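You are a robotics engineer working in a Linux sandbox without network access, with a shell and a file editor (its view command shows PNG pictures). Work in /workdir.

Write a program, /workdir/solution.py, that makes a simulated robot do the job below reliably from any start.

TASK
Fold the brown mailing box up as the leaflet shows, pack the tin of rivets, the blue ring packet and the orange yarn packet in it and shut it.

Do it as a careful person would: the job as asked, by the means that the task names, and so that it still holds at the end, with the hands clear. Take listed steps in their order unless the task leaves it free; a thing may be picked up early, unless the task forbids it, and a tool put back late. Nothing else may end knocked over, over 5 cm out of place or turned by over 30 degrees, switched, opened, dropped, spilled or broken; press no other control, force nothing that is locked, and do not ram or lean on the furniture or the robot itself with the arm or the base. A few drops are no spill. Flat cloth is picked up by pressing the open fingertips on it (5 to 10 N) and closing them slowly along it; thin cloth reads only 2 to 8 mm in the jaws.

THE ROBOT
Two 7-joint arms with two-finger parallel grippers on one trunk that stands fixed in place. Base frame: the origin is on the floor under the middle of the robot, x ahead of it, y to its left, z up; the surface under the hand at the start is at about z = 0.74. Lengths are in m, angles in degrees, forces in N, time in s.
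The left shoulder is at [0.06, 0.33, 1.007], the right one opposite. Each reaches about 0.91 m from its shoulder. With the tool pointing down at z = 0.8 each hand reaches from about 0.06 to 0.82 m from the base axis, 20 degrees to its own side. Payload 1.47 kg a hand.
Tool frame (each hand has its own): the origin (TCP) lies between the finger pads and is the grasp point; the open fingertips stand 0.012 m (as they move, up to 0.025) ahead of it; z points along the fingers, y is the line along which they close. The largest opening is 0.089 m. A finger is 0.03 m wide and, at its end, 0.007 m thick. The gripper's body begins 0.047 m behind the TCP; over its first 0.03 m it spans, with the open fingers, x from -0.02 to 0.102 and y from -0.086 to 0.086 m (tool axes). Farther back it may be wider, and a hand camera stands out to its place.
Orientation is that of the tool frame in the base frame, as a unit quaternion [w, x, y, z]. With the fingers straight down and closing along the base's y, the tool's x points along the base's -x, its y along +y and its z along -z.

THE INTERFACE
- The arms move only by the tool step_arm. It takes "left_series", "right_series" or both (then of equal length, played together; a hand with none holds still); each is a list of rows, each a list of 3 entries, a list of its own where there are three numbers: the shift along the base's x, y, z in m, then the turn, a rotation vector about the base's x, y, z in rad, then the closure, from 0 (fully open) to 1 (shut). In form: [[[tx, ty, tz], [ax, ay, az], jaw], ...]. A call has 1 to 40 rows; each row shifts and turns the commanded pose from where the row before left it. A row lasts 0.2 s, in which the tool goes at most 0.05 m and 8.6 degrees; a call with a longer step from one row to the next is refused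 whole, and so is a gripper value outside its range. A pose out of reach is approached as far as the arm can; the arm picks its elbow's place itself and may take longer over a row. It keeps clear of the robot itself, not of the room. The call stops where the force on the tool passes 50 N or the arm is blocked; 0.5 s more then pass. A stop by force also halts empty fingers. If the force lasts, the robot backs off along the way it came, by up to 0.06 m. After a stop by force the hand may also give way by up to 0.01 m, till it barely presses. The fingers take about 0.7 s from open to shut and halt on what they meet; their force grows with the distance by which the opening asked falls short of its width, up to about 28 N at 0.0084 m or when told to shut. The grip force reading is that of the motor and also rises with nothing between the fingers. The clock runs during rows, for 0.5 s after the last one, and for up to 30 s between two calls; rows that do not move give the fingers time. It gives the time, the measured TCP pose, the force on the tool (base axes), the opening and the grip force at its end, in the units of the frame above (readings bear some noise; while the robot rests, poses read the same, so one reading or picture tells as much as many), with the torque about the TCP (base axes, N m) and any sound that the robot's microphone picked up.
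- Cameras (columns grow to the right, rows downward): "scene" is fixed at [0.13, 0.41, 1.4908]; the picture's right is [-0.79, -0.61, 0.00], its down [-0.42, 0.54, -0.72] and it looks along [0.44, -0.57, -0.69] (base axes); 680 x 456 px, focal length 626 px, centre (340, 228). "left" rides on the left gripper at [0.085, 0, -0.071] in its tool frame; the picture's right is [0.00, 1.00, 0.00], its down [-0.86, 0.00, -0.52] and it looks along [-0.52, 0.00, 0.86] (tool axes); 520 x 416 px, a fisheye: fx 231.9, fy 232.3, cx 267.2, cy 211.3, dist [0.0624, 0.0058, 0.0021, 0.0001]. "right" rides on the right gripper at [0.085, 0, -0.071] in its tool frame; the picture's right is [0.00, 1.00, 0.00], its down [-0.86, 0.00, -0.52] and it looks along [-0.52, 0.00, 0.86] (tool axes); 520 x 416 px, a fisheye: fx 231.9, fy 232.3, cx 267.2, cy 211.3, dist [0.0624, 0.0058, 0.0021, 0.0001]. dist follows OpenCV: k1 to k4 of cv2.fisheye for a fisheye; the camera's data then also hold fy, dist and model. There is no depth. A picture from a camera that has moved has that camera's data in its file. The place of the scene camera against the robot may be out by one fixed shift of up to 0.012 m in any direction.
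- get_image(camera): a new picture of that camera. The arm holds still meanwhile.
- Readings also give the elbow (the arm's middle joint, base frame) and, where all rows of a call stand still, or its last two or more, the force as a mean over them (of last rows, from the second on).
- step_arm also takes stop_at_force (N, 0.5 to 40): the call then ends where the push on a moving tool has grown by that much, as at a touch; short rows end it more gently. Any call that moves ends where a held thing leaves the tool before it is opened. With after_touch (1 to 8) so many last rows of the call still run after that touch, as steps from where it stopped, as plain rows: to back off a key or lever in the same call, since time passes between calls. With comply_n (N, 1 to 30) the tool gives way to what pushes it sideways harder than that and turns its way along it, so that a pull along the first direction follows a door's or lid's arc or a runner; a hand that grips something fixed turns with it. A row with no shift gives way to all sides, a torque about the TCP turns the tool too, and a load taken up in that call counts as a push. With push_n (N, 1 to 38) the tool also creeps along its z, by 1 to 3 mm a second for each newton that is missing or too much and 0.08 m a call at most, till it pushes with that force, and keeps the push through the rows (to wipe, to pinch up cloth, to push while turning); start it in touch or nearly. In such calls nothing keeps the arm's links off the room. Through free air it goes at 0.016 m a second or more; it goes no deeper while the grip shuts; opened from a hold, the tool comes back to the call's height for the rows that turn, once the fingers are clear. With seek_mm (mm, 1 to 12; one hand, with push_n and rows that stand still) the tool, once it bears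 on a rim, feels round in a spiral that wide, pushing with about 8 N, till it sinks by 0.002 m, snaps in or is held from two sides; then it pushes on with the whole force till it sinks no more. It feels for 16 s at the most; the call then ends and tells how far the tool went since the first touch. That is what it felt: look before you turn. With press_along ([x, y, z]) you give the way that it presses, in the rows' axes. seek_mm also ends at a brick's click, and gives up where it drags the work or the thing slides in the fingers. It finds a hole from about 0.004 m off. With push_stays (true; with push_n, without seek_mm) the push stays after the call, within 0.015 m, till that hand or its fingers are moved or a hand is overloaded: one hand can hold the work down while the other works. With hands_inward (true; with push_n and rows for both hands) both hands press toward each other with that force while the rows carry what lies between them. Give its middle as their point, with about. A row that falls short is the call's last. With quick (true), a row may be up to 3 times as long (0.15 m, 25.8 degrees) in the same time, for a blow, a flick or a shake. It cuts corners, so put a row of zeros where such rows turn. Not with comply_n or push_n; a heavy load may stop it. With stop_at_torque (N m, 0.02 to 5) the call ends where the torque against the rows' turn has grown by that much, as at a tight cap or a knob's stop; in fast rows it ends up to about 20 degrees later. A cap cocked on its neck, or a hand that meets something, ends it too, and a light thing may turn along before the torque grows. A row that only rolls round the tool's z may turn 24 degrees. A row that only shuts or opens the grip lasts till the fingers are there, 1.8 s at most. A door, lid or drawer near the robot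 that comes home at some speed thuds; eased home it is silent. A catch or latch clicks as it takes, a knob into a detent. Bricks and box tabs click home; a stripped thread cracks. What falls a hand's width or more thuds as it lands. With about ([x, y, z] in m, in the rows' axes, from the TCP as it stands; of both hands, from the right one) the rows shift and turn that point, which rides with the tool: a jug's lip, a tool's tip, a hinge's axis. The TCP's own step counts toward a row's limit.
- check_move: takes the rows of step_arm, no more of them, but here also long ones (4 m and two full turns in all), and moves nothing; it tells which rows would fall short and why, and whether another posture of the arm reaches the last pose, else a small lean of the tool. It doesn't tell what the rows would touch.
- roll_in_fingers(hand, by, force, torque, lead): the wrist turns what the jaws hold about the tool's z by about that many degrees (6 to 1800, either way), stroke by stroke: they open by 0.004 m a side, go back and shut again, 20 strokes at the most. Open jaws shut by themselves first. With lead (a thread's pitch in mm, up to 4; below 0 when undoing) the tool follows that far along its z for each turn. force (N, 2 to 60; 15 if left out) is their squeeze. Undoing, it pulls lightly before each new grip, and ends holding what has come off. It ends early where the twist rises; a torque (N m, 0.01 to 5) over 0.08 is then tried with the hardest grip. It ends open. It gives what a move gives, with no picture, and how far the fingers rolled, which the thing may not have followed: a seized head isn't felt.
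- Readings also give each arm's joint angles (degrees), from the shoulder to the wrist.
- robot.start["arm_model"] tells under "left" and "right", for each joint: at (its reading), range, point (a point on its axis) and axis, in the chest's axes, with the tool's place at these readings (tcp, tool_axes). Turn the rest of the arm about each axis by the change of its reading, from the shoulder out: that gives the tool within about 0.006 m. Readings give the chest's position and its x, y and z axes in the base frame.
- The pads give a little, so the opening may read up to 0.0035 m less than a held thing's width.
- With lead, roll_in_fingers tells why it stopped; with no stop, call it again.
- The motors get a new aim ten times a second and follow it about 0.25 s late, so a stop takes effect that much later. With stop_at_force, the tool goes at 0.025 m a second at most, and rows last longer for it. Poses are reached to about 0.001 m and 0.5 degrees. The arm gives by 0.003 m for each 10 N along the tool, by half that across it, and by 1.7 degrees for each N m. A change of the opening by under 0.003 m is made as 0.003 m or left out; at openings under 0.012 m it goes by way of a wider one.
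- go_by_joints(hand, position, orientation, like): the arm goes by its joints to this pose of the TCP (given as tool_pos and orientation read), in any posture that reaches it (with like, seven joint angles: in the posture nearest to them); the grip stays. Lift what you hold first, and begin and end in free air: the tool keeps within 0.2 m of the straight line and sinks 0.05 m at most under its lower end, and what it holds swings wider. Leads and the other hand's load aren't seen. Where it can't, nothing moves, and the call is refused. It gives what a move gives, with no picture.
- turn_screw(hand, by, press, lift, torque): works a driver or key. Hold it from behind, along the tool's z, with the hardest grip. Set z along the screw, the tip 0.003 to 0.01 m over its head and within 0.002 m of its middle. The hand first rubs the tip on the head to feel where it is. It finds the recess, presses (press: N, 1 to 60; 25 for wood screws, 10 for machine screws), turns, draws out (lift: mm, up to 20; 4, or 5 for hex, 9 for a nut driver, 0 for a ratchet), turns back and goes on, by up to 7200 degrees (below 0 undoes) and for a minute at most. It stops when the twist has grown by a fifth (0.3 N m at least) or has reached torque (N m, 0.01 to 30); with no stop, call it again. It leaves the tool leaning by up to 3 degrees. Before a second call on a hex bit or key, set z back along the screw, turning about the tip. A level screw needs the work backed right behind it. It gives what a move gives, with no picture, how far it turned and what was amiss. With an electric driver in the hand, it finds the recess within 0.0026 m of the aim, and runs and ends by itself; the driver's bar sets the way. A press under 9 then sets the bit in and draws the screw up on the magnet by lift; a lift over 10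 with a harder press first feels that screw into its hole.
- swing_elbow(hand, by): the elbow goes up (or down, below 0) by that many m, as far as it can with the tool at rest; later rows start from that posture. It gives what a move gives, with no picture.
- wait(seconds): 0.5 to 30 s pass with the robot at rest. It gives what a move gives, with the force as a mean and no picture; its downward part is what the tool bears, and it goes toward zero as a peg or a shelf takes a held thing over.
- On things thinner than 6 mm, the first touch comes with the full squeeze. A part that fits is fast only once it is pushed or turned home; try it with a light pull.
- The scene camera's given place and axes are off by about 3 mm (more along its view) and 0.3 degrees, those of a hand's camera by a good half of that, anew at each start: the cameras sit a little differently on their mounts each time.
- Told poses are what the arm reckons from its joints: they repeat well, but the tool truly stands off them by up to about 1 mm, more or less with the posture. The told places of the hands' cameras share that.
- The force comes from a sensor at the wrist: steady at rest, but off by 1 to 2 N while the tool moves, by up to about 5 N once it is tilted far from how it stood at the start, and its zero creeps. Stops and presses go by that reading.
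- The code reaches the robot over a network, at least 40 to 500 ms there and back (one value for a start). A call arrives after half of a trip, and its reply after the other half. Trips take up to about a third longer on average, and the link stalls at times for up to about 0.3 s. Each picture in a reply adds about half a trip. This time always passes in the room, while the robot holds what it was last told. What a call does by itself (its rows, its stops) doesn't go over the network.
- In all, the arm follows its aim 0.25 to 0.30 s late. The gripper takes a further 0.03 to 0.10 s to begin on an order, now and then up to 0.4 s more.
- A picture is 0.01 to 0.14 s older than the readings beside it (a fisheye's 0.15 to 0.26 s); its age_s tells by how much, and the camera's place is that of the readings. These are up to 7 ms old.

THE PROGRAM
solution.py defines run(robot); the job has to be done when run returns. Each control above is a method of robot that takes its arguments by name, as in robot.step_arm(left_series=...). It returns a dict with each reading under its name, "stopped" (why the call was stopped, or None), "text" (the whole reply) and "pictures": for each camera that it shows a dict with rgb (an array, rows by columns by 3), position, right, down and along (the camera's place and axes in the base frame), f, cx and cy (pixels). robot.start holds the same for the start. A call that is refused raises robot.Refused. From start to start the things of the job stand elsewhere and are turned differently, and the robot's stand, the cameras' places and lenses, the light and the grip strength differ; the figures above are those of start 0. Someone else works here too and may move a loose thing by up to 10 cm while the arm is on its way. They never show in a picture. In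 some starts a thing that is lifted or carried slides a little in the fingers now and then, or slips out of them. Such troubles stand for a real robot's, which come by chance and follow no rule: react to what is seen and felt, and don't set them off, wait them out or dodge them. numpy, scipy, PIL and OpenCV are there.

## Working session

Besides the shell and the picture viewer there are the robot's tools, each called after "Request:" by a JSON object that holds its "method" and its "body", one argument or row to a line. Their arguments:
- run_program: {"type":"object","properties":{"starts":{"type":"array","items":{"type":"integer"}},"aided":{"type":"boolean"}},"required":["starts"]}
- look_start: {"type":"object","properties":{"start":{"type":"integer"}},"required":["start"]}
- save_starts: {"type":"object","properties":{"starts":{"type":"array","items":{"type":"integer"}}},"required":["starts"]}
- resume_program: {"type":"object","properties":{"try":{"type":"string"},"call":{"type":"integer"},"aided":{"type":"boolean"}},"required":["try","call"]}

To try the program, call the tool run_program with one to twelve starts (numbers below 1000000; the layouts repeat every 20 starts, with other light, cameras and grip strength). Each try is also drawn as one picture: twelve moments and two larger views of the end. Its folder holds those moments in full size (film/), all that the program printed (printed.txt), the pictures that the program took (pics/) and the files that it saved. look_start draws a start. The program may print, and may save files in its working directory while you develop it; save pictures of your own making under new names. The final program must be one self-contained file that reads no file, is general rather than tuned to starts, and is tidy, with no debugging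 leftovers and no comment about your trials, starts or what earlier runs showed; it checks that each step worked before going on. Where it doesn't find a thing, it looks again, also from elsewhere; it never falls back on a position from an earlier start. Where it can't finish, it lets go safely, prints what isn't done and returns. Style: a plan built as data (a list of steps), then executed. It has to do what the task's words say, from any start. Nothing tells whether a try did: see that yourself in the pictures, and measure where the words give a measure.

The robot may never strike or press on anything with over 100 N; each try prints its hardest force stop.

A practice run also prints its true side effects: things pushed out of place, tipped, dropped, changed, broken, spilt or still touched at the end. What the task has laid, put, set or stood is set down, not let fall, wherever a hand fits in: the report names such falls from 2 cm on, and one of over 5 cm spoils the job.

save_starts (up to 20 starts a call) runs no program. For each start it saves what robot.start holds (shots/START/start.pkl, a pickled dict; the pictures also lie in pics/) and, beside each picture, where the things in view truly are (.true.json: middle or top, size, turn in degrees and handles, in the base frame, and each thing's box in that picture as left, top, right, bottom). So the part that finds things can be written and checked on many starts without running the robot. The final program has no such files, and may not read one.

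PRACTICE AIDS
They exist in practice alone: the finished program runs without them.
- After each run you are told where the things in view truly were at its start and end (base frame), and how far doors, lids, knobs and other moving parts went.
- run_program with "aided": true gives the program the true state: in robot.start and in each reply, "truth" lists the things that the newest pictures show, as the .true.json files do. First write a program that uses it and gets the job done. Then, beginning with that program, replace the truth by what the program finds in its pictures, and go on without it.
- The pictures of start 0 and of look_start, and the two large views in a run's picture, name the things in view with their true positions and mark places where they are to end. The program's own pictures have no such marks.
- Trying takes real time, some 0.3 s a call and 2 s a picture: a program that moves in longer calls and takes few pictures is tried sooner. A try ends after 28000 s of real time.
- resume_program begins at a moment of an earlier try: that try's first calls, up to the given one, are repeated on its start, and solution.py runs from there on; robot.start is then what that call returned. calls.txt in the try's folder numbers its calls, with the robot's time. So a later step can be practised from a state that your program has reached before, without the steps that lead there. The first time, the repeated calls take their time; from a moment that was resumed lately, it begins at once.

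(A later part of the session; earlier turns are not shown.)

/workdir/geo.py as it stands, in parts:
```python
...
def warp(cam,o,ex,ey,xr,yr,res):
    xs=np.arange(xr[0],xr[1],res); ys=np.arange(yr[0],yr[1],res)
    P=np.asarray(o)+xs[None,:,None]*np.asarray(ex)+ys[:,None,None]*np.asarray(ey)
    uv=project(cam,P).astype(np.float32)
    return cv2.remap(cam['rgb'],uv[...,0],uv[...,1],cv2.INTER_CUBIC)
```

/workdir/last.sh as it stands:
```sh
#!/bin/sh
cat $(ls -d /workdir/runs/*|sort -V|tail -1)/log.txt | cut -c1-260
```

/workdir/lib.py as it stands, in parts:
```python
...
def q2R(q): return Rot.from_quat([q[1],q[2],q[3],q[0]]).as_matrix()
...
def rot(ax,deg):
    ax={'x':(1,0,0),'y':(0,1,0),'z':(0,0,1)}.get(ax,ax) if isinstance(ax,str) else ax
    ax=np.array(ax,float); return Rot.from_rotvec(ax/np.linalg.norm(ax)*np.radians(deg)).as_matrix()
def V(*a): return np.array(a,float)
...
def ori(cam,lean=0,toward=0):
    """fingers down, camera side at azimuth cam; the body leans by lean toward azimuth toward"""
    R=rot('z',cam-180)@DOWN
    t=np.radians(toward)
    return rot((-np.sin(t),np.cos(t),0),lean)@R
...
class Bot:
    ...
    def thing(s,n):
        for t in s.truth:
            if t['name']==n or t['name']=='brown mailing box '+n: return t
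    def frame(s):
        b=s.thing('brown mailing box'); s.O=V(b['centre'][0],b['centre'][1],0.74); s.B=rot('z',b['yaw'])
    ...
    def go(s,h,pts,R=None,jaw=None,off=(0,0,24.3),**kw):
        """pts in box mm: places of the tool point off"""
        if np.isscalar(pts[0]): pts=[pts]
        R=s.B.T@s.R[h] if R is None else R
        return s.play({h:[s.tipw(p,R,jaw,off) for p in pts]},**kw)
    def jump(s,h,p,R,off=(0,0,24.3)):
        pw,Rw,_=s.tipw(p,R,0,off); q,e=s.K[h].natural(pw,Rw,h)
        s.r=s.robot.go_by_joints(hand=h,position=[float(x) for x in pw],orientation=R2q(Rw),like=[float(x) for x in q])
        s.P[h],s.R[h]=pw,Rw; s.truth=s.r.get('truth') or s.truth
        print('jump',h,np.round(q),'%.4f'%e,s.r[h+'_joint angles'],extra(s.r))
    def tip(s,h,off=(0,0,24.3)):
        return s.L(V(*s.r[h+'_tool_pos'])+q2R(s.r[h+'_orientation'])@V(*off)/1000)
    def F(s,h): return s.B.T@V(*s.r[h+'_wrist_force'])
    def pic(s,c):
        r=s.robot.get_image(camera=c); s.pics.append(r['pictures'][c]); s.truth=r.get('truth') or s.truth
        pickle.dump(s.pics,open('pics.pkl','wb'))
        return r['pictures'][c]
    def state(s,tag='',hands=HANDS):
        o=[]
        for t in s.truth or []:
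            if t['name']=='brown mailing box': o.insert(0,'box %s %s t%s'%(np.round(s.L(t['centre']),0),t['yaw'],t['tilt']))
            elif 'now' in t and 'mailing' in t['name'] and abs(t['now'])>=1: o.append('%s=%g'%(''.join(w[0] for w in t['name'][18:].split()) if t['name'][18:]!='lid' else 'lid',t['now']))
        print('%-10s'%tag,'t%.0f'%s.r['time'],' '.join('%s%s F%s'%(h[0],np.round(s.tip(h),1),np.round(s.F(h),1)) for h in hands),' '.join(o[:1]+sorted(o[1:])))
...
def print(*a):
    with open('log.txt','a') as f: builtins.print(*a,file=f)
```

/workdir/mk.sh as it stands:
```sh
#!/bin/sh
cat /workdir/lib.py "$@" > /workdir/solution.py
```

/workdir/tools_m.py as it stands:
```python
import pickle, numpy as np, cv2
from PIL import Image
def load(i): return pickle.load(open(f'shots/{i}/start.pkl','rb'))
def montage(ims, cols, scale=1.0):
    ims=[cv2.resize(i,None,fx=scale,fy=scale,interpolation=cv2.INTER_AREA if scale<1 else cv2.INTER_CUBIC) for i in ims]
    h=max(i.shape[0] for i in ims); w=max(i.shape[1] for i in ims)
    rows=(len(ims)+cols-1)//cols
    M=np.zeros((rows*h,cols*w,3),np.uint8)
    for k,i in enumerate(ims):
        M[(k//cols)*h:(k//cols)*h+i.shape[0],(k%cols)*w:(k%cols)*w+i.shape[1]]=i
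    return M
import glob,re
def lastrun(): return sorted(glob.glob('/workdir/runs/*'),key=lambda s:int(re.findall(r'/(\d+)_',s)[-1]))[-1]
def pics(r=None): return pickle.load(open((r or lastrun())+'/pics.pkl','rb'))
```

View /workdir/v/leaf.png

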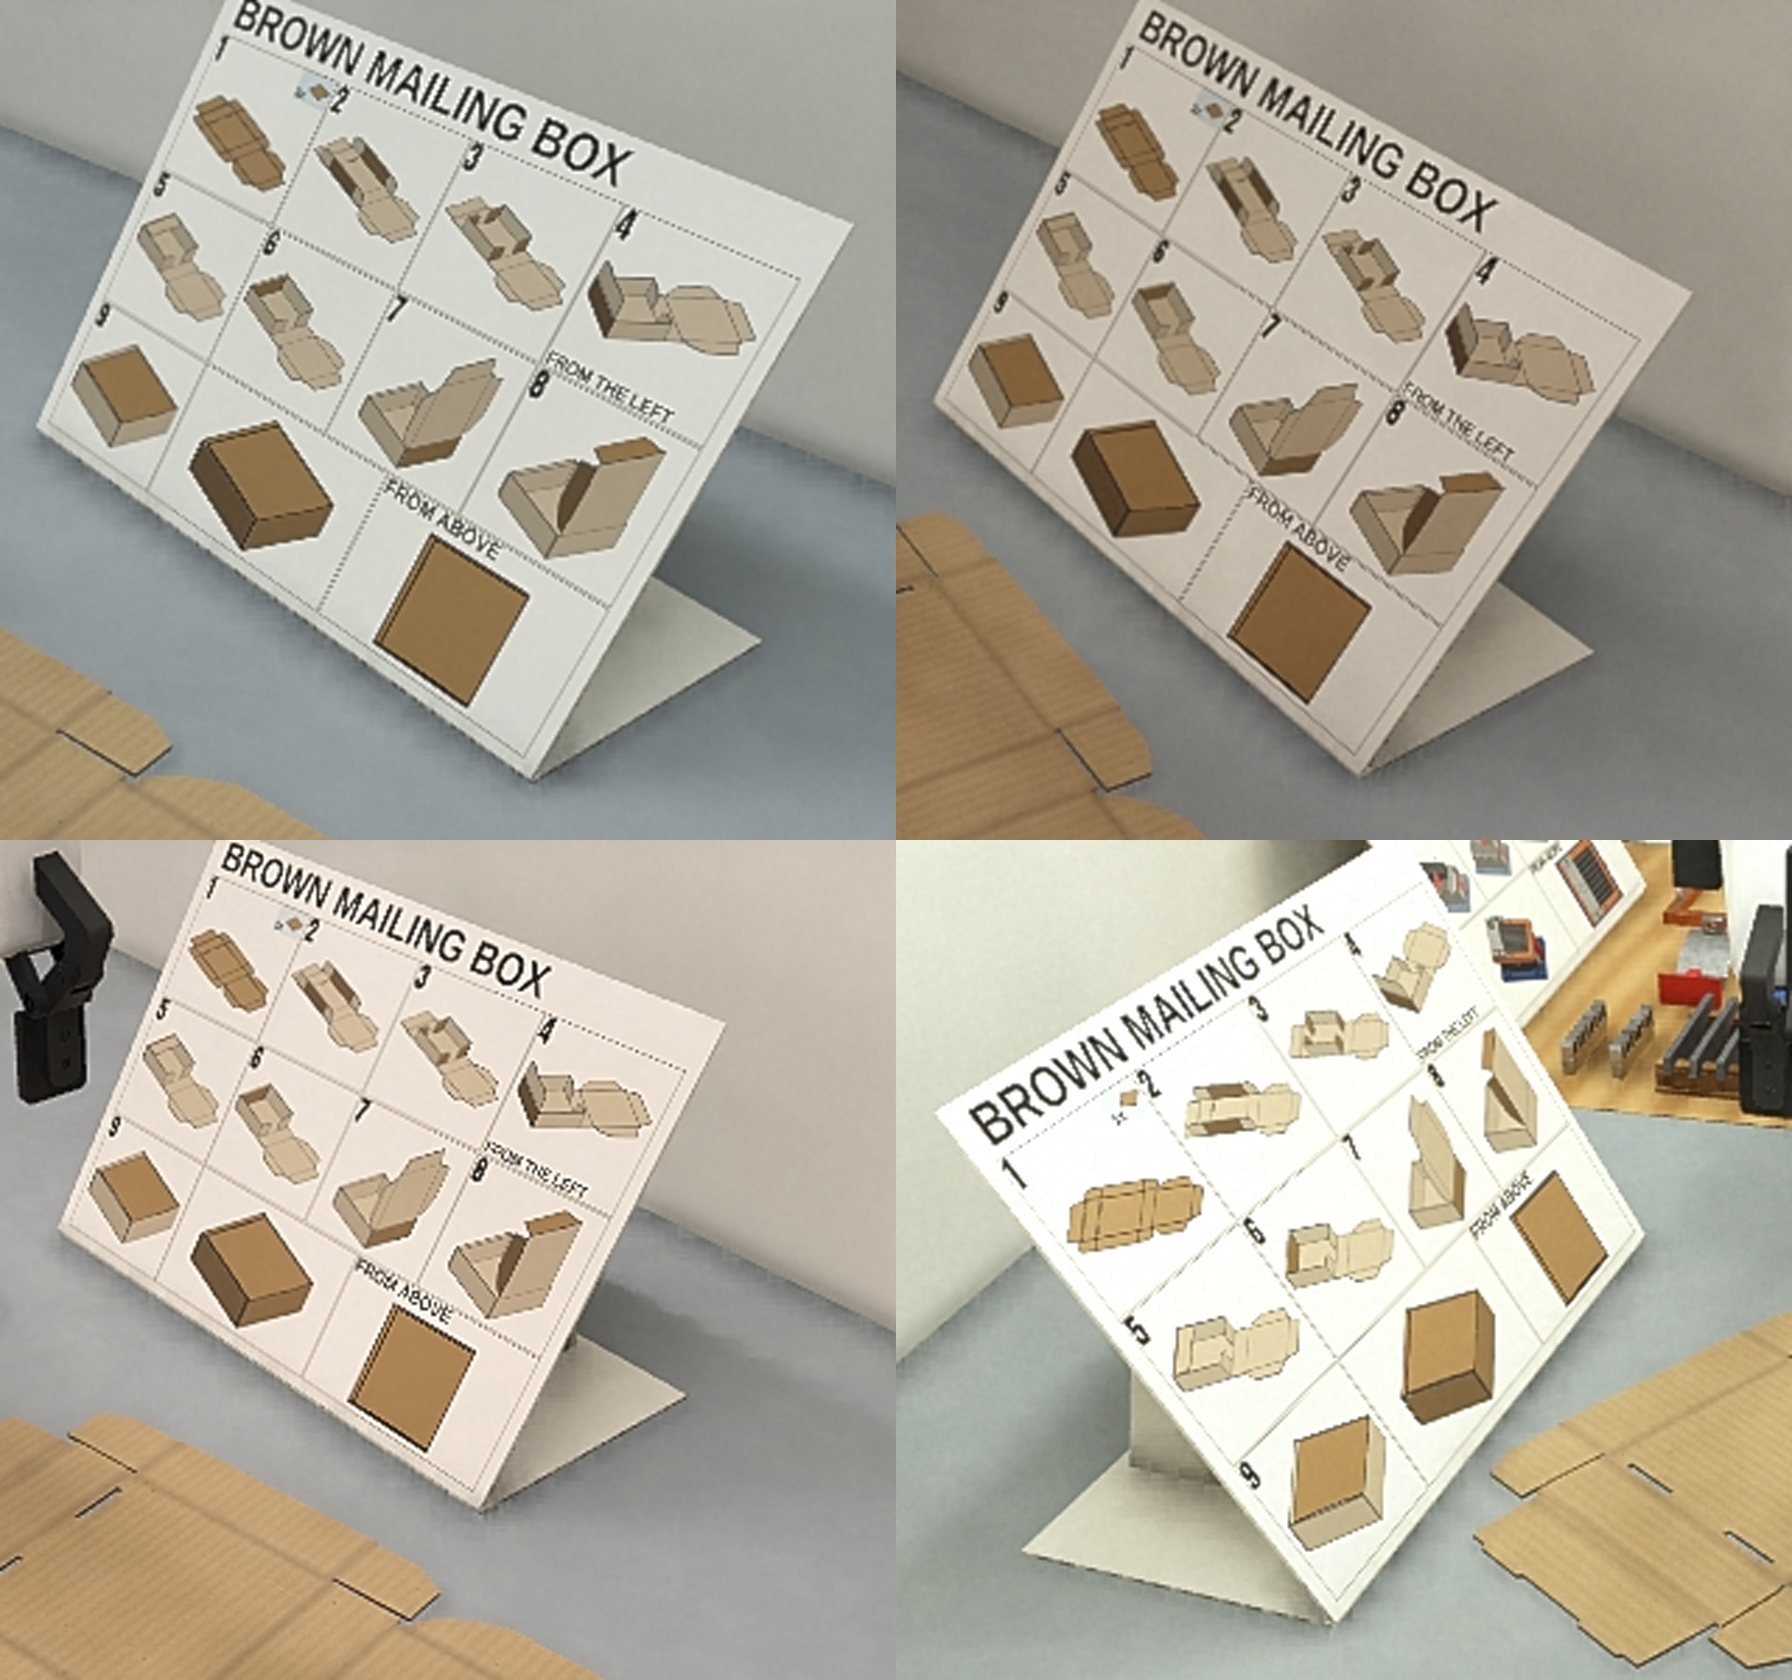

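View /workdir/shots/14/pics/000_scene.png

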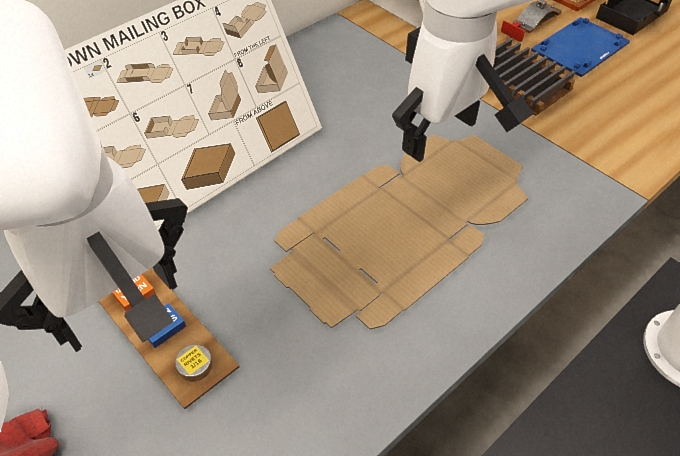

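```bash
cd /workdir; cat shots/14/pics/000_scene.true.json | python3 -c "
import json,sys
d=json.load(sys.stdin)
for t in (d if isinstance(d,list) else d.get('things',d)): print(json.dumps(t)[:420])
"; cat runs/015_start14/calls.txt | head -40; cat runs/015_start14/log.txt | head -40
```

```text
{"name": "brown mailing box", "centre": [0.496, -0.154, 0.741], "size": [0.153, 0.153, 0.003], "yaw": -180.0, "tilt": 0, "foot_top_z": [0.74, 0.743], "box": [314, 188, 449, 294]}
{"name": "tin of rivets", "centre": [0.502, 0.196, 0.754], "size": [0.047, 0.047, 0.017], "yaw": -89.0, "tilt": 0, "foot_top_z": [0.746, 0.763], "box": [175, 345, 212, 382]}
{"name": "brown mailing box inside", "top": [0.496, -0.156, 0.743], "size": [0.126, 0.116], "yaw": -180.0}
{"name": "blue ring packet", "centre": [0.582, 0.197, 0.754], "size": [0.052, 0.04, 0.017], "yaw": -89.0, "tilt": 0, "foot_top_z": [0.746, 0.763], "box": [148, 303, 186, 348]}
{"name": "orange yarn packet", "centre": [0.66, 0.198, 0.754], "size": [0.048, 0.042, 0.017], "yaw": -89.0, "tilt": 0, "foot_top_z": [0.746, 0.763], "box": [112, 274, 156, 311]}
{"name": "brown mailing box right side", "centre": [0.397, -0.155, 0.741], "moves": "turns", "axis": [-0.01, 1.0, 0.0], "pivot": [0.42, -0.155, 0.741], "now": -0.0, "shut_open": [90.0, 0.0], "box": [383, 240, 469, 311]}
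{"name": "brown mailing box right back ear", "centre": [0.398, -0.253, 0.741], "handles": [[0.402, -0.272, 0.741]], "moves": "turns", "axis": [-1.0, -0.01, 0.0], "pivot": [0.397, -0.228, 0.741], "now": 0.0, "shut_open": [90.0, 0.0], "box": [449, 224, 484, 256]}
{"name": "brown mailing box back wall", "centre": [0.497, -0.253, 0.741], "moves": "turns", "axis": [-1.0, -0.01, 0.0], "pivot": [0.497, -0.231, 0.741], "now": -0.0, "shut_open": [90.0, 0.0], "box": [382, 175, 467, 239]}
{"name": "brown mailing box right front ear", "centre": [0.396, -0.053, 0.741], "handles": [[0.401, -0.031, 0.741]], "moves": "turns", "axis": [1.0, 0.01, 0.0], "pivot": [0.396, -0.081, 0.741], "now": -0.0, "shut_open": [90.0, 0.0], "box": [356, 293, 403, 329]}
{"name": "brown mailing box front wall", "centre": [0.496, -0.055, 0.741], "moves": "turns", "axis": [1.0, 0.01, 0.0], "pivot": [0.496, -0.077, 0.741], "now": -0.0, "shut_open": [90.0, 0.0], "box": [291, 234, 381, 312]}
{"name": "brown mailing box wall top", "centre": [0.495, -0.029, 0.741], "moves": "turns", "axis": [1.0, 0.01, 0.0], "pivot": [0.495, -0.032, 0.741], "now": -0.0, "shut_open": [90.0, 0.0], "box": [291, 250, 357, 312]}
{"name": "brown mailing box left side", "centre": [0.595, -0.153, 0.741], "moves": "turns", "axis": [0.01, -1.0, 0.0], "pivot": [0.573, -0.154, 0.741], "now": -0.0, "shut_open": [90.0, 0.0], "box": [297, 175, 380, 233]}
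{"name": "brown mailing box right lid wing", "centre": [0.408, -0.351, 0.741], "handles": [[0.396, -0.361, 0.741]], "moves": "turns", "axis": [-0.01, 1.0, 0.0], "pivot": [0.425, -0.348, 0.741], "now": 0.0, "shut_open": [90.0, 0.0], "box": [468, 183, 528, 225]}
{"name": "brown mailing box inner wall", "centre": [0.495, -0.003, 0.741], "handles": [[0.495, 0.011, 0.741]], "moves": "turns", "axis": [1.0, 0.01, 0.0], "pivot": [0.495, -0.026, 0.741], "now": 0.0, "shut_open": [90.0, 0.0], "box": [270, 252, 355, 328]}
{"name": "brown mailing box left back ear", "centre": [0.596, -0.252, 0.741], "handles": [[0.587, -0.271, 0.741]], "moves": "turns", "axis": [-1.0, -0.01, 0.0], "pivot": [0.596, -0.227, 0.741], "now": 0.0, "shut_open": [90.0, 0.0], "box": [363, 164, 400, 188]}
{"name": "brown mailing box lid", "centre": [0.497, -0.347, 0.741], "moves": "turns", "axis": [-1.0, -0.01, 0.0], "pivot": [0.497, -0.276, 0.741], "now": 0.0, "shut_open": [90.0, 0.0], "box": [402, 139, 519, 223]}
1 5.9 s go_by_joints
2 8.0 s go_by_joints
3 9.8 s step_arm
4 12.1 s step_arm
5 14.3 s step_arm
6 16.2 s step_arm
7 17.8 s step_arm
8 18.6 s step_arm
9 19.5 s step_arm
10 20.4 s step_arm
11 21.2 s step_arm
12 22.1 s step_arm
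13 22.9 s step_arm
14 23.7 s step_arm
15 24.6 s step_arm
16 25.4 s step_arm
17 26.3 s step_arm
18 27.1 s step_arm
19 28.0 s step_arm
20 28.8 s step_arm
21 29.7 s step_arm
22 30.5 s step_arm
23 31.4 s step_arm
24 33.8 s step_arm
jump right [ 29. -30.  -0. 154.  -0.  56. 119.] 0.0000 [26.3, -29.9, 2.5, 153.7, 1.4, 56.1, 117.7] []
jump left [  16.   26.   14.   99.   35.   56. -172.] 0.0000 [15.8, 25.6, 13.8, 99.3, 35.3, 55.9, -172.3] []
hold       t12 l[ -2.2 -27.2   5.6] F[ 7.5 -7.  28.4] r[170.2  30.1 150.7] F[-0.2 -0.3 -0.4] box [-3.  3.  1.] -180.0 t0
pad 11
[125.6   1.2][0.1 4. ]
[119.7   0.9][6.4 6.3]
  0.0 [119.7   0.9][6.4 6.3] N6.4 T-6.3 edge z 0.0 box [0. 0. 1.] 0.0
  0.1 [119.    1.3][4.6 0.6] N4.6 T-0.6 edge z 0.1 box [-2.  1.  1.] 0.1
  1.8 [118.6   2.6][ 5.6 -1. ] N5.6 T1.2 edge z 1.4 box [-2.  1.  1.] 0.1
  4.1 [117.6   4.1][ 6.4 -1.5] N6.3 T2.0 edge z 3.2 box [-3.  1.  1.] 0.1
  5.7 [115.8   5.6][ 8.4 -1.3] N8.2 T2.1 edge z 4.5 box [-4.  1.  1.] 0.1
  8.1 [114.6   7.5][ 8.6 -1.7] N8.3 T2.9 edge z 6.3 box [-5.  1.  1.] 0.1
  11.2 [113.1   9.2][ 9.3 -2. ] N8.7 T3.8 edge z 8.7 box [-6.  1.  1.] 0.1
  13.5 [111.6  11.3][ 9.7 -2.2] N8.9 T4.4 edge z 10.5 box [-7.  1.  1.] 0.1
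  15.3 [110.2  13. ][11. -2.] N10.1 T4.8 edge z 11.9 box [-8.  1.  1.] 0.1
  20.0 [109.   16.2][11.5 -0.8] N10.5 T4.7 edge z 15.4 box [-8.  1.  1.] 0.1
  23.5 [107.9  18.6][11.1 -0.3] N10.1 T4.7 edge z 17.9 box [-8.  1.  1.] 0.1
  26.9 [106.   21.1][11.9  0.7] N10.9 T4.8 edge z 20.4 box [-8.  1.  1.] 0.1
  30.8 [104.4  23.7][12.   1.5] N11.1 T4.9 edge z 23.0 box [-8.  1.  1.] 0.1
  37.5 [101.7  28. ][10.8  2.5] N10.1 T4.6 edge z 27.4 box [-8.  1.  1.] 0.1
  43.0 [98.7 31.2][11.4  4.3] N11.3 T4.6 edge z 30.7 box [-8.  1.  1.] 0.1
  49.8 [94.9 35. ][9.9 4.8] N10.1 T4.5 edge z 34.4 box [-8.  1.  1.] 0.1
  56.7 [90.6 38.3][10.1  7.2] N11.6 T4.5 edge z 37.6 box [-8.  1.  1.] 0.1
release    t34 l[ -7.4 -29.3   5.3] F[-3.9  0.4 21.9] r[79.3  1.3 46.2] F[-0.5  0.1 -0.5] box [-8.  1.  1.] -179.0 t0 rs=24.9
```

```bash
cd /workdir; cat > e1.py <<'E'
def run(robot):
    b=Bot(robot); b.frame()
    R=ori(90,0,0); off=(0,-6,24.3)
    if (R[:,1][0]>0)!=True: off=(0,-off[1],off[2])
    Y=40
    def S():
        a=b.thing('right side')['now']; F=b.F('right'); t=np.radians(a)
        return '%.1f ear %.1f %s%s T%.2f'%(a,b.thing('right back ear')['now'],np.round(b.tip('right',off)[[0,2]],1),np.round(F[[0,2]],1),F[0]*np.sin(t)-F[2]*np.cos(t))
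    def wait(t): b.r=robot.wait(seconds=t); b.truth=b.r['truth']
    b.go('right',[(130,0,60),(130,Y,60)],R,1,off=off,still=3)
    b.go('right',[(130,Y,8),(121,Y,14),(110,Y,26),(100,Y,34)],R,off=off,step=0.006); print(S())
    def back():
        b.go('right',[(80,Y,38),(100,Y,36),(120,Y,30)],step=0.005,still=1,off=off); print('   back',S())
        b.go('right',(100,Y,36),step=0.008,off=off)
    for x,z in ((70,39),(62,37),(55,33),(50,30)):
        b.go('right',[(80,Y,39),(x,Y,z)],step=0.006,off=off); print('over',S()); back()
        b.go('right',[(80,Y,39),(x,Y,z)],step=0.006,off=off); print('over',S())
        for t in (1,2,4,8,15): wait(t); print('   held',t,S())
        back()
E
./mk.sh e1.py
```

```text
(no output)
```

Request:
{"method": "resume_program", "body": {
  "try": "015_start14",
  "call": 24,
  "aided": true
}}

```text
start 14: the program ran to its end; ended at 231 s after 46 calls; force stops 0; side effects: spares box is still touched; picture: runs/018_start14/film.png
truly, at the start (base frame, m): brown mailing box middle [0.496, -0.154, 0.741], turned -180.0 degrees; tin of rivets middle [0.502, 0.196, 0.754], turned -89.0 degrees; brown mailing box inside top [0.496, -0.156, 0.743], turned -180.0 degrees; blue ring packet middle [0.582, 0.197, 0.754], turned -89.0 degrees; orange yarn packet middle [0.66, 0.198, 0.754], turned -89.0 degrees; brown mailing box right side middle [0.397, -0.155, 0.741], turned to -0.0 degrees (shut 90.0, open 0.0); brown mailing box right back ear middle [0.398, -0.253, 0.741], turned to 0.0 degrees (shut 90.0, open 0.0); brown mailing box back wall middle [0.497, -0.253, 0.741], turned to -0.0 degrees (shut 90.0, open 0.0); brown mailing box right front ear middle [0.396, -0.053, 0.741], turned to -0.0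 degrees (shut 90.0, open 0.0); brown mailing box front wall middle [0.496, -0.055, 0.741], turned to -0.0 degrees (shut 90.0, open 0.0); brown mailing box wall top middle [0.495, -0.029, 0.741], turned to -0.0 degrees (shut 90.0, open 0.0); brown mailing box left side middle [0.595, -0.153, 0.741], turned to -0.0 degrees (shut 90.0, open 0.0); brown mailing box right lid wing middle [0.408, -0.351, 0.741], turned to 0.0 degrees (shut 90.0, open 0.0); brown mailing box inner wall middle [0.495, -0.003, 0.741], turned to 0.0 degrees (shut 90.0, open 0.0); brown mailing box left back ear middle [0.596, -0.252, 0.741], turned to 0.0 degrees (shut 90.0, open 0.0); brown mailing box lid middle [0.497, -0.347, 0.741], turned to 0.0 degrees (shut 90.0, open 0.0)
truly, at the end (base frame, m): brown mailing box middle [0.507, -0.158, 0.741], turned -179.0 degrees; brown mailing box inside top [0.507, -0.16, 0.743], turned -179.0 degrees; brown mailing box front wall middle [0.504, -0.059, 0.742], turned to 0.1 degrees (shut 90.0, open 0.0); brown mailing box right side middle [0.425, -0.16, 0.763], turned to 75.4 degrees (shut 90.0, open 0.0); brown mailing box right back ear middle [0.427, -0.259, 0.763], turned to 0.1 degrees (shut 90.0, open 0.0); brown mailing box wall top middle [0.504, -0.033, 0.742], turned to -0.0 degrees (shut 90.0, open 0.0); brown mailing box right front ear middle [0.422, -0.058, 0.763], turned to 0.0 degrees (shut 90.0, open 0.0); brown mailing box left side middle [0.606, -0.155, 0.742], turned to 0.1 degrees (shut 90.0, open 0.0); brown mailing box inner wall middle [0.503, -0.007, 0.742], turned to -0.0 degrees (shut 90.0, open 0.0); brown mailing box left front ear middle [0.603, -0.054, 0.742], turned to 0.0 degrees (shut 90.0, open 0.0); brown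 mailing box back wall middle [0.509, -0.257, 0.741], turned to 0.1 degrees (shut 90.0, open 0.0); brown mailing box right lid wing middle [0.423, -0.356, 0.742], turned to 0.0 degrees (shut 90.0, open 0.0); brown mailing box left back ear middle [0.608, -0.254, 0.742], turned to 0.1 degrees (shut 90.0, open 0.0); brown mailing box lid middle [0.512, -0.351, 0.742], turned to -0.1 degrees (shut 90.0, open 0.0); brown mailing box left lid wing middle [0.601, -0.352, 0.742], turned to 0.0 degrees (shut 90.0, open 0.0); brown mailing box lid flap middle [0.514, -0.441, 0.742], turned to 0.0 degrees (shut 90.0, open 0.0)
truly, parts that move: brown mailing box right side turns from 90 (shut) to 0 (open) degrees: -0 at the start, -0 to 131.5 on the way, 75.4 at the end; brown mailing box right back ear turns from 90 (shut) to 0 (open) degrees: 0 at the start, 0 to 0.1 on the way, 0.1 at the end; brown mailing box back wall turns from 90 (shut) to 0 (open) degrees: -0 at the start, -0 to 0.1 on the way, 0.1 at the end; brown mailing box right front ear turns from 90 (shut) to 0 (open) degrees: -0 at the start, -0 to -0 on the way, 0 at the end; brown mailing box front wall turns from 90 (shut) to 0 (open) degrees: -0 at the start, -0 to 0.1 on the way, 0.1 at the end; brown mailing box wall top turns from 90 (shut) to 0 (open) degrees: -0 at the start, -0 to -0 on the way, -0 at the end; brown mailing box left side turns from 90 (shut) to 0 (open) degrees: -0 at the start, -0 to 0.1 on the way, 0.1 at the end; brown mailing box right lid wing turns from 90 (shut) to 0 (open) degrees: 0 at the start, 0 to 0 on the way, 0 at the end
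```

```bash
cd /workdir; ./last.sh
```

```text
54.3 ear 0.1 [103.1  33.6][5.9 2.3] T3.44
over 99.0 ear 0.1 [71.3 39.6][3. 2.] T3.29
   back 48.5 ear 0.1 [120.2  30. ][-0.5 -0.3] T-0.18
over 98.2 ear 0.1 [67.9 45.2][ 1.4 10.3] T2.89
   held 1 98.3 ear 0.1 [67.7 45.2][ 1.3 10.2] T2.79
   held 2 98.4 ear 0.1 [67.7 45.2][ 1.2 10.2] T2.71
   held 4 98.5 ear 0.1 [67.6 45.2][ 1. 10.] T2.50
   held 8 98.6 ear 0.1 [67.6 45.2][ 1.1 10.1] T2.63
   held 15 98.7 ear 0.1 [67.7 45.2][1.  9.9] T2.52
   back 50.0 ear 0.1 [120.   30.5][-0.6  0. ] T-0.46
over 110.3 ear 0.1 [64.  37.3][ 3.6 -0.4] T3.23
   back 60.0 ear 0.1 [119.8  30.9][-0.4 -0.5] T-0.09
over 111.5 ear 0.1 [62.8 37.5][ 3.3 -0.9] T2.74
   held 1 111.6 ear 0.1 [62.7 37.5][ 3.1 -1. ] T2.52
   held 2 111.7 ear 0.1 [62.6 37.6][ 3.  -0.8] T2.50
   held 4 111.8 ear 0.1 [62.5 37.6][ 3.  -0.8] T2.50
   held 8 111.8 ear 0.1 [62.4 37.6][ 3.  -0.6] T2.57
   held 15 111.8 ear 0.1 [62.3 37.7][ 2.9 -0.6] T2.48
   back 65.8 ear 0.1 [119.4  31.4][-0.1 -0.6] T0.16
over 122.8 ear 0.1 [55.8 34.3][3.4 0.2] T2.96
   back 68.0 ear 0.1 [120.   31.3][-0.1 -0.1] T-0.05
over 122.8 ear 0.1 [55.9 34. ][3.  0.1] T2.56
   held 1 122.9 ear 0.1 [55.8 34. ][3.  0.1] T2.56
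   held 2 123.0 ear 0.1 [55.7 34. ][2.8 0.1] T2.39
   held 4 123.0 ear 0.1 [55.7 34. ][2.8 0.1] T2.39
   held 8 123.0 ear 0.1 [55.6 34.1][2.8 0.1] T2.40
   held 15 123.0 ear 0.1 [55.5 34.1][2.7 0.3] T2.42
   back 72.8 ear 0.1 [119.6  31.4][-0.6  0.1] T-0.60
over 131.3 ear 0.1 [50.3 31.8][2.9 0.6] T2.57
   back 74.3 ear 0.1 [119.9  31.8][-0.2  0.1] T-0.22
over 131.5 ear 0.1 [50.3 31.7][2.6 0.4] T2.22
   held 1 131.3 ear 0.1 [50.1 32.2][2.2 0.5] T1.99
   held 2 131.3 ear 0.1 [50.1 32.2][2.  0.6] T1.91
   held 4 131.3 ear 0.1 [49.8 32.2][1.8 0.7] T1.83
   held 8 131.2 ear 0.1 [49.8 32.2][1.7 0.8] T1.82
   held 15 131.2 ear 0.1 [49.7 32.2][1.5 0.9] T1.73
   back 75.4 ear 0.1 [120.   31.2][-0.5  0.2] T-0.54
```

```bash
cd /workdir
cat > e1.py <<'E'
def run(robot):
    b=Bot(robot); b.frame()
    # right hand shows itself to the left camera from several sides
    b.jump('right',(0,60,120),ori(0,0,0))
    b.jump('left',(0,-200,230),ori(90,75,-90)@rot('z',0))
    out=[]
    for cam,jaw in ((0,0),(0,1),(-90,1),(-90,0)):
        b.go('right',(0,60,120),ori(cam),jaw,still=4)
        p=b.pic('left'); q=b.pic('scene'); out.append((p,q,V(*b.r['right_tool_pos']),q2R(b.r['right_orientation']),b.r['right_finger_gap']))
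    pickle.dump(out,open('hand.pkl','wb'))
E
./mk.sh e1.py; python3 - <<'E'
import sys; sys.path.insert(0,'/workdir')
from lib import *
import builtins
R=ori(90,75,-90); builtins.print(R)
E
```

```text
[[-0.          1.         -0.        ]
 [ 0.25881905  0.          0.96592583]
 [ 0.96592583  0.         -0.25881905]]
```

Request:
{"method": "run_program", "body": {
  "starts": [14],
  "aided": true
}}

```text
start 14: the program ran to its end; ended at 17 s after 14 calls; force stops 0; side effects: none; picture: runs/019_start14/film.png
truly, at the start (base frame, m): brown mailing box middle [0.496, -0.154, 0.741], turned -180.0 degrees; tin of rivets middle [0.502, 0.196, 0.754], turned -89.0 degrees; brown mailing box inside top [0.496, -0.156, 0.743], turned -180.0 degrees; blue ring packet middle [0.582, 0.197, 0.754], turned -89.0 degrees; orange yarn packet middle [0.66, 0.198, 0.754], turned -89.0 degrees; brown mailing box right side middle [0.397, -0.155, 0.741], turned to -0.0 degrees (shut 90.0, open 0.0); brown mailing box right back ear middle [0.398, -0.253, 0.741], turned to 0.0 degrees (shut 90.0, open 0.0); brown mailing box back wall middle [0.497, -0.253, 0.741], turned to -0.0 degrees (shut 90.0, open 0.0); brown mailing box right front ear middle [0.396, -0.053, 0.741], turned to -0.0 degrees (shut 90.0, open 0.0); brown mailing box front wall middle [0.496, -0.055, 0.741], turned to -0.0 degrees (shut 90.0, open 0.0); brown mailing box wall top middle [0.495, -0.029, 0.741], turned to -0.0 degrees (shut 90.0, open 0.0); brown mailing box left side middle [0.595, -0.153, 0.741], turned to -0.0 degrees (shut 90.0, open 0.0); brown mailing box right lid wing middle [0.408, -0.351, 0.741], turned to 0.0 degrees (shut 90.0, open 0.0); brown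 mailing box inner wall middle [0.495, -0.003, 0.741], turned to 0.0 degrees (shut 90.0, open 0.0); brown mailing box left back ear middle [0.596, -0.252, 0.741], turned to 0.0 degrees (shut 90.0, open 0.0); brown mailing box lid middle [0.497, -0.347, 0.741], turned to 0.0 degrees (shut 90.0, open 0.0)
truly, at the end (base frame, m): brown mailing box middle [0.496, -0.154, 0.741], turned -180.0 degrees; tin of rivets middle [0.502, 0.196, 0.754], turned -89.0 degrees; brown mailing box inside top [0.496, -0.156, 0.743], turned -180.0 degrees; blue ring packet middle [0.582, 0.197, 0.754], turned -89.0 degrees; brown mailing box back wall middle [0.497, -0.253, 0.741], turned to -0.0 degrees (shut 90.0, open 0.0); brown mailing box right back ear middle [0.398, -0.253, 0.741], turned to 0.0 degrees (shut 90.0, open 0.0); brown mailing box left back ear middle [0.596, -0.252, 0.741], turned to 0.0 degrees (shut 90.0, open 0.0); brown mailing box right side middle [0.397, -0.155, 0.741], turned to -0.0 degrees (shut 90.0, open 0.0); brown mailing box left side middle [0.595, -0.153, 0.741], turned to -0.0 degrees (shut 90.0, open 0.0); brown mailing box lid middle [0.497, -0.347, 0.741], turned to 0.0 degrees (shut 90.0, open 0.0); brown mailing box front wall middle [0.496, -0.055, 0.741], turned to -0.0 degrees (shut 90.0, open 0.0); brown mailing box right lid wing middle [0.408, -0.351, 0.741], turned to 0.0 degrees (shut 90.0, open 0.0); brown mailing box left lid wing middle [0.587, -0.35, 0.741], turned to 0.0 degrees (shut 90.0, open 0.0); brown mailing box wall top middle [0.495, -0.029, 0.741], turned to -0.0 degrees (shut 90.0, open 0.0); brown mailing box right front ear middle [0.396, -0.053, 0.741], turned to -0.0 degrees (shut 90.0, open 0.0); brown mailing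 box left front ear middle [0.595, -0.052, 0.741], turned to -0.0 degrees (shut 90.0, open 0.0)
truly, parts that move: brown mailing box right side turns from 90 (shut) to 0 (open) degrees: -0 at the start, -0 to -0 on the way, -0 at the end; brown mailing box right back ear turns from 90 (shut) to 0 (open) degrees: 0 at the start, 0 to 0 on the way, 0 at the end; brown mailing box back wall turns from 90 (shut) to 0 (open) degrees: -0 at the start, -0 to -0 on the way, -0 at the end; brown mailing box right front ear turns from 90 (shut) to 0 (open) degrees: -0 at the start, -0 to -0 on the way, -0 at the end; brown mailing box front wall turns from 90 (shut) to 0 (open) degrees: -0 at the start, -0 to -0 on the way, -0 at the end; brown mailing box wall top turns from 90 (shut) to 0 (open) degrees: -0 at the start, -0 to -0 on the way, -0 at the end; brown mailing box left side turns from 90 (shut) to 0 (open) degrees: -0 at the start, -0 to -0 on the way, -0 at the end; brown mailing box right lid wing turns from 90 (shut) to 0 (open) degrees: 0 at the start, 0 to 0 on the way, 0 at the end
```

```bash
cd /workdir; ./last.sh; cat > t1.py <<'E'
from tools_m import *; from geo import *
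D=pickle.load(open(lastrun()+'/hand.pkl','rb'))
ims=[]
for p,q,P,R,g in D:
    # picture on the tool's plane that faces the left camera
    d=np.array(p['position'])-P; ax=R[:,1] if abs(d@R[:,0])>abs(d@R[:,1]) else R[:,0]
    im=warp(p,P,ax,R[:,2],(-0.13,0.13),(-0.30,0.04),0.0006).copy()
    for k in range(-12,13,2):
        x=int((k*0.01+0.13)/0.0006); cv2.line(im,(x,0),(x,im.shape[0]),(0,200,0) if k else (255,0,0),1)
    for k in range(-30,5,2):
        y=int((k*0.01+0.30)/0.0006); cv2.line(im,(0,y),(im.shape[1],y),(0,200,0) if k else (255,0,0),1)
    ims.append(im)
Image.fromarray(montage(ims,4)).save('v/a.png')
E
python3 t1.py
```

```text
jump right [  13.    3.    2.  128.   -0.   49. -165.] 0.0001 [27.7, 2.9, -13.0, 128.2, 0.9, 49.2, -165.8] []
jump left [  -1.    8.    7.  129.   83.   75. -135.] 0.0000 [1.3, 8.2, 4.1, 128.7, 83.0, 75.0, -134.9] []
```

View /workdir/v/a.png

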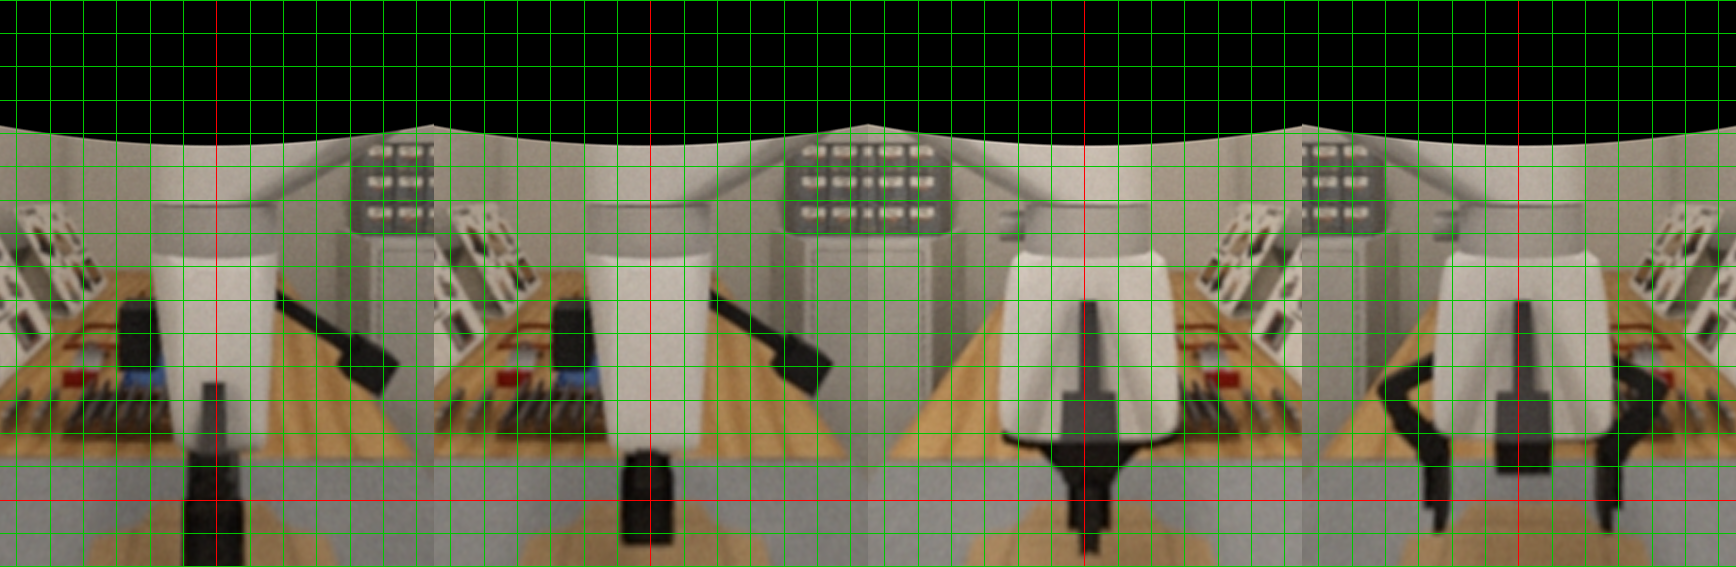

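```bash
cd /workdir; cat >> lib.py <<'E'
def tipz(gap): return float(np.interp(gap,[0,22,44,58,75,88.8],[24.3,24.8,23.3,21,17.2,12.3]))
def balls(gap):
    """the hand as spheres in its tool frame, mm"""
    t=tipz(gap); S=[]
    for s in (-1,1):
        for x in (-10,0,10): S+=[(x,s*(gap/2+3),t-5,6),(x*.8,s*(gap/2+6),t-16,8),(x*.8,s*(gap/2+6),t-28,8)]
        a=V(0,s*(gap/2+9),t-42); k=V(0,s*(44+gap*.36),-47-gap*.24)
        for u in (0,.33,.66,1): S.append((*(a+u*(k-a)),13))
        S+=[(0,s*28,-72,27),(0,s*22,-100,33),(0,s*16,-130,37)]
    S+=[(0,0,-72,27),(0,0,-165,42),(0,0,-200,44),(0,0,-240,48),(0,0,-280,55),(90,0,-80,22),(65,0,-103,9),(48,0,-115,9)]
    return np.array(S,float)
def clearance(a,b):
    """a,b: (pos m,R,gap mm)"""
    A=balls(a[2]); B=balls(b[2]); pa=a[0]*1000+A[:,:3]@a[1].T; pb=b[0]*1000+B[:,:3]@b[1].T
    return (np.linalg.norm(pa[:,None]-pb[None],axis=2)-A[:,3][:,None]-B[:,3][None]).min()
E
cat > e1.py <<'E'
def run(robot):
    b=Bot(robot); b.frame()
    def S(t):
        b.state(t,('right',)); print('      M',b.r['right_wrist_torque'])
    off=(0,0,12.3)
    b.jump('right',(0,60,100),ori(-90),off=off)
    for dz in (-1,-4,-10):
        b.go('right',[(0,60,10),(0,60,dz)],ori(-90),0,off=off,still=2); S('press')
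        b.go('right',(0,110,dz),off=off,step=0.01,still=1); S('drag')
        b.go('right',(0,110,dz),ori(-110),off=off,ang=4,still=1); S('turn')
        b.go('right',(30,110,dz),ori(-110),off=off,step=0.01,still=1); S('dragx')
        b.go('right',(30,110,30),off=off); S('up')
        b.go('right',(0,60,30),ori(-90),off=off)
        if dz==-1:
            b.frame()
        if dz==-4: b.frame()
E
./mk.sh e1.py
```

```text
(no output)
```

Request:
{"method": "run_program", "body": {
  "starts": [14],
  "aided": true
}}

```text
start 14: the program ran to its end; ended at 31 s after 19 calls; force stops 0; side effects: none; picture: runs/020_start14/film.png
truly, at the start (base frame, m): brown mailing box middle [0.496, -0.154, 0.741], turned -180.0 degrees; tin of rivets middle [0.502, 0.196, 0.754], turned -89.0 degrees; brown mailing box inside top [0.496, -0.156, 0.743], turned -180.0 degrees; blue ring packet middle [0.582, 0.197, 0.754], turned -89.0 degrees; orange yarn packet middle [0.66, 0.198, 0.754], turned -89.0 degrees; brown mailing box right side middle [0.397, -0.155, 0.741], turned to -0.0 degrees (shut 90.0, open 0.0); brown mailing box right back ear middle [0.398, -0.253, 0.741], turned to 0.0 degrees (shut 90.0, open 0.0); brown mailing box back wall middle [0.497, -0.253, 0.741], turned to -0.0 degrees (shut 90.0, open 0.0); brown mailing box right front ear middle [0.396, -0.053, 0.741], turned to -0.0 degrees (shut 90.0, open 0.0); brown mailing box front wall middle [0.496, -0.055, 0.741], turned to -0.0 degrees (shut 90.0, open 0.0); brown mailing box wall top middle [0.495, -0.029, 0.741], turned to -0.0 degrees (shut 90.0, open 0.0); brown mailing box left side middle [0.595, -0.153, 0.741], turned to -0.0 degrees (shut 90.0, open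 0.0); brown mailing box right lid wing middle [0.408, -0.351, 0.741], turned to 0.0 degrees (shut 90.0, open 0.0); brown mailing box inner wall middle [0.495, -0.003, 0.741], turned to 0.0 degrees (shut 90.0, open 0.0); brown mailing box left back ear middle [0.596, -0.252, 0.741], turned to 0.0 degrees (shut 90.0, open 0.0); brown mailing box lid middle [0.497, -0.347, 0.741], turned to 0.0 degrees (shut 90.0, open 0.0)
truly, at the end (base frame, m): brown mailing box middle [0.461, -0.283, 0.741], turned 175.0 degrees; tin of rivets middle [0.502, 0.196, 0.754], turned -89.0 degrees; brown mailing box inside top [0.461, -0.285, 0.743], turned 175.0 degrees; blue ring packet middle [0.582, 0.197, 0.754], turned -89.0 degrees; orange yarn packet middle [0.66, 0.198, 0.754], turned -89.0 degrees; brown mailing box left side middle [0.559, -0.293, 0.742], turned to 1.4 degrees (shut 90.0, open 0.0); brown mailing box back wall middle [0.451, -0.382, 0.742], turned to 0.0 degrees (shut 90.0, open 0.0); brown mailing box front wall middle [0.47, -0.184, 0.742], turned to 0.1 degrees (shut 90.0, open 0.0); brown mailing box right side middle [0.362, -0.274, 0.742], turned to 1.3 degrees (shut 90.0, open 0.0); brown mailing box left back ear middle [0.55, -0.391, 0.743], turned to 1.3 degrees (shut 90.0, open 0.0); brown mailing box wall top middle [0.473, -0.159, 0.742], turned to 0.0 degrees (shut 90.0, open 0.0); brown mailing box right back ear middle [0.353, -0.372, 0.743], turned to 1.3 degrees (shut 90.0, open 0.0); brown mailing box left front ear middle [0.569, -0.191, 0.742], turned to -0.0 degrees (shut 90.0, open 0.0); brown mailing box right front ear middle [0.372, -0.172, 0.742], turned to 0.1 degrees (shut 90.0, open 0.0); brown mailing box inner wall middle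 [0.475, -0.133, 0.742], turned to 0.0 degrees (shut 90.0, open 0.0); brown mailing box lid middle [0.442, -0.476, 0.742], turned to -0.0 degrees (shut 90.0, open 0.0)
truly, parts that move: brown mailing box right side turns from 90 (shut) to 0 (open) degrees: -0 at the start, -0 to 1.3 on the way, 1.3 at the end; brown mailing box right back ear turns from 90 (shut) to 0 (open) degrees: 0 at the start, 0 to 1.3 on the way, 1.3 at the end; brown mailing box back wall turns from 90 (shut) to 0 (open) degrees: -0 at the start, -0 to 0.2 on the way, 0 at the end; brown mailing box right front ear turns from 90 (shut) to 0 (open) degrees: -0 at the start, -0 to 0.1 on the way, 0.1 at the end; brown mailing box front wall turns from 90 (shut) to 0 (open) degrees: -0 at the start, -0 to 0.6 on the way, 0.1 at the end; brown mailing box wall top turns from 90 (shut) to 0 (open) degrees: -0 at the start, -0 to -0 on the way, 0 at the end; brown mailing box left side turns from 90 (shut) to 0 (open) degrees: -0 at the start, -0 to 1.4 on the way, 1.4 at the end; brown mailing box right lid wing turns from 90 (shut) to 0 (open) degrees: 0 at the start, 0 to 0.3 on the way, 0.3 at the end
```

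```bash
cd /workdir; ./last.sh
```

```text
jump right [ 17.   6.  -2. 130.   0.  44. -75.] 0.0000 [16.5, 5.8, -1.5, 130.5, 0.1, 43.6, -75.0] []
press      t4 r[-0.9 59.5 -9. ] F[2.7 0.3 8.8] box [-1.  0.  1.] -180.0 t0
      M [-0.03, 0.2, -0.01]
drag       t6 r[ -1.8 107.5  -9.3] F[-0.2 -3.2  8. ] box [-4. 37.  1.] -180.0 t0
      M [0.0, 0.02, 0.02]
turn       t8 r[ -2.1 110.   -9.7] F[0.2 0.2 7.2] box [-6. 39.  1.] 179.0 t0
      M [-0.01, 0.0, 0.19]
dragx      t9 r[ 27.3 110.1  -9.8] F[-2.7 -0.3  5.1] box [10. 40.  1.] 178.0 t0
      M [-0.07, -0.06, 0.04]
up         t10 r[ 30.6 109.9  17.7] F[-0.2 -0.4 -0.3] box [11. 40.  2.] 178.0 t0
      M [-0.06, 0.03, 0.0]
press      t13 r[-1.3 59.9 -9.5] F[ 4.6  1.8 15.3] box [-1. -0.  1.] 178.0 t0
      M [-0.02, 0.21, 0.05]
drag       t15 r[ -3.1 108.  -11.6] F[-0.4 -3.2  8.1] box [-5. 39.  1.] 178.0 t0 rbe=1.1 rs=1
      M [0.0, -0.02, 0.03]
turn       t17 r[ -3.1 109.2 -12.3] F[-1.4 -0.1  6.4] box [-6. 39.  1.] 178.0 t0 rbe=1.1 rs=1
      M [0.03, -0.03, 0.16]
dragx      t19 r[ 24.6 109.5 -10.9] F[-2.8 -0.5  8.6] box [ 9. 41.  1.] 177.0 t0 lbe=1.2 ls=1 rbe=1.1 rs=1
      M [-0.07, -0.1, -0.07]
STOPPED stopped in row 1 (right hand): the held thing left the tool; the commanded pose is now the measured one
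   NOTE ['stopped in row 1 (right hand): the held thing left the tool; the commanded pose is now the measured one']
up         t20 r[ 30.7 110.4  17.5] F[-0.3  0.2  0. ] box [10. 41.  2.] 177.0 t0 lbe=1.2 ls=1 rbe=1.1 rs=1
      M [0.02, 0.05, 0.0]
press      t23 r[-1.8 59.7 -9.7] F[ 8.4 -1.  27.2] box [-1. -0.  1.] 177.0 t0 lbe=1.2 ls=1 rbe=1.1 rs=1
      M [0.02, 0.5, -0.01]
drag       t25 r[ -7.2 105.1 -10.6] F[ 0.5 -8.2 22.2] box [-9. 45.  1.] 177.0 t0 lbe=1.2 ls=1 rbe=1.1 rs=1.3
      M [-0.03, -0.03, 0.08]
turn       t27 r[ -7.1 110.1 -12.3] F[-2.7  0.9 16.8] box [-11.  47.   1.] 175.0 t0 lbe=1.2 ls=1 rbe=1.1 rs=1.3
      M [-0.07, -0.01, 0.41]
dragx      t28 r[ 21.4 110.  -13. ] F[-5.5 -0.5 14.3] box [ 8. 49.  1.] 175.0 t0 lbe=1.3 ls=1.4 rbe=1.3 rs=1.3
      M [-0.08, -0.08, 0.06]
STOPPED stopped in row 1 (right hand): the held thing left the tool; the commanded pose is now the measured one
   NOTE ['stopped in row 1 (right hand): the held thing left the tool; the commanded pose is now the measured one']
up         t29 r[ 29.4 110.4  18.4] F[-0.2 -0.4 -0.1] box [10. 49.  1.] 175.0 t0 lbe=1.3 ls=1.4 rbe=1.3 rs=1.3
      M [-0.06, 0.03, 0.0]
```

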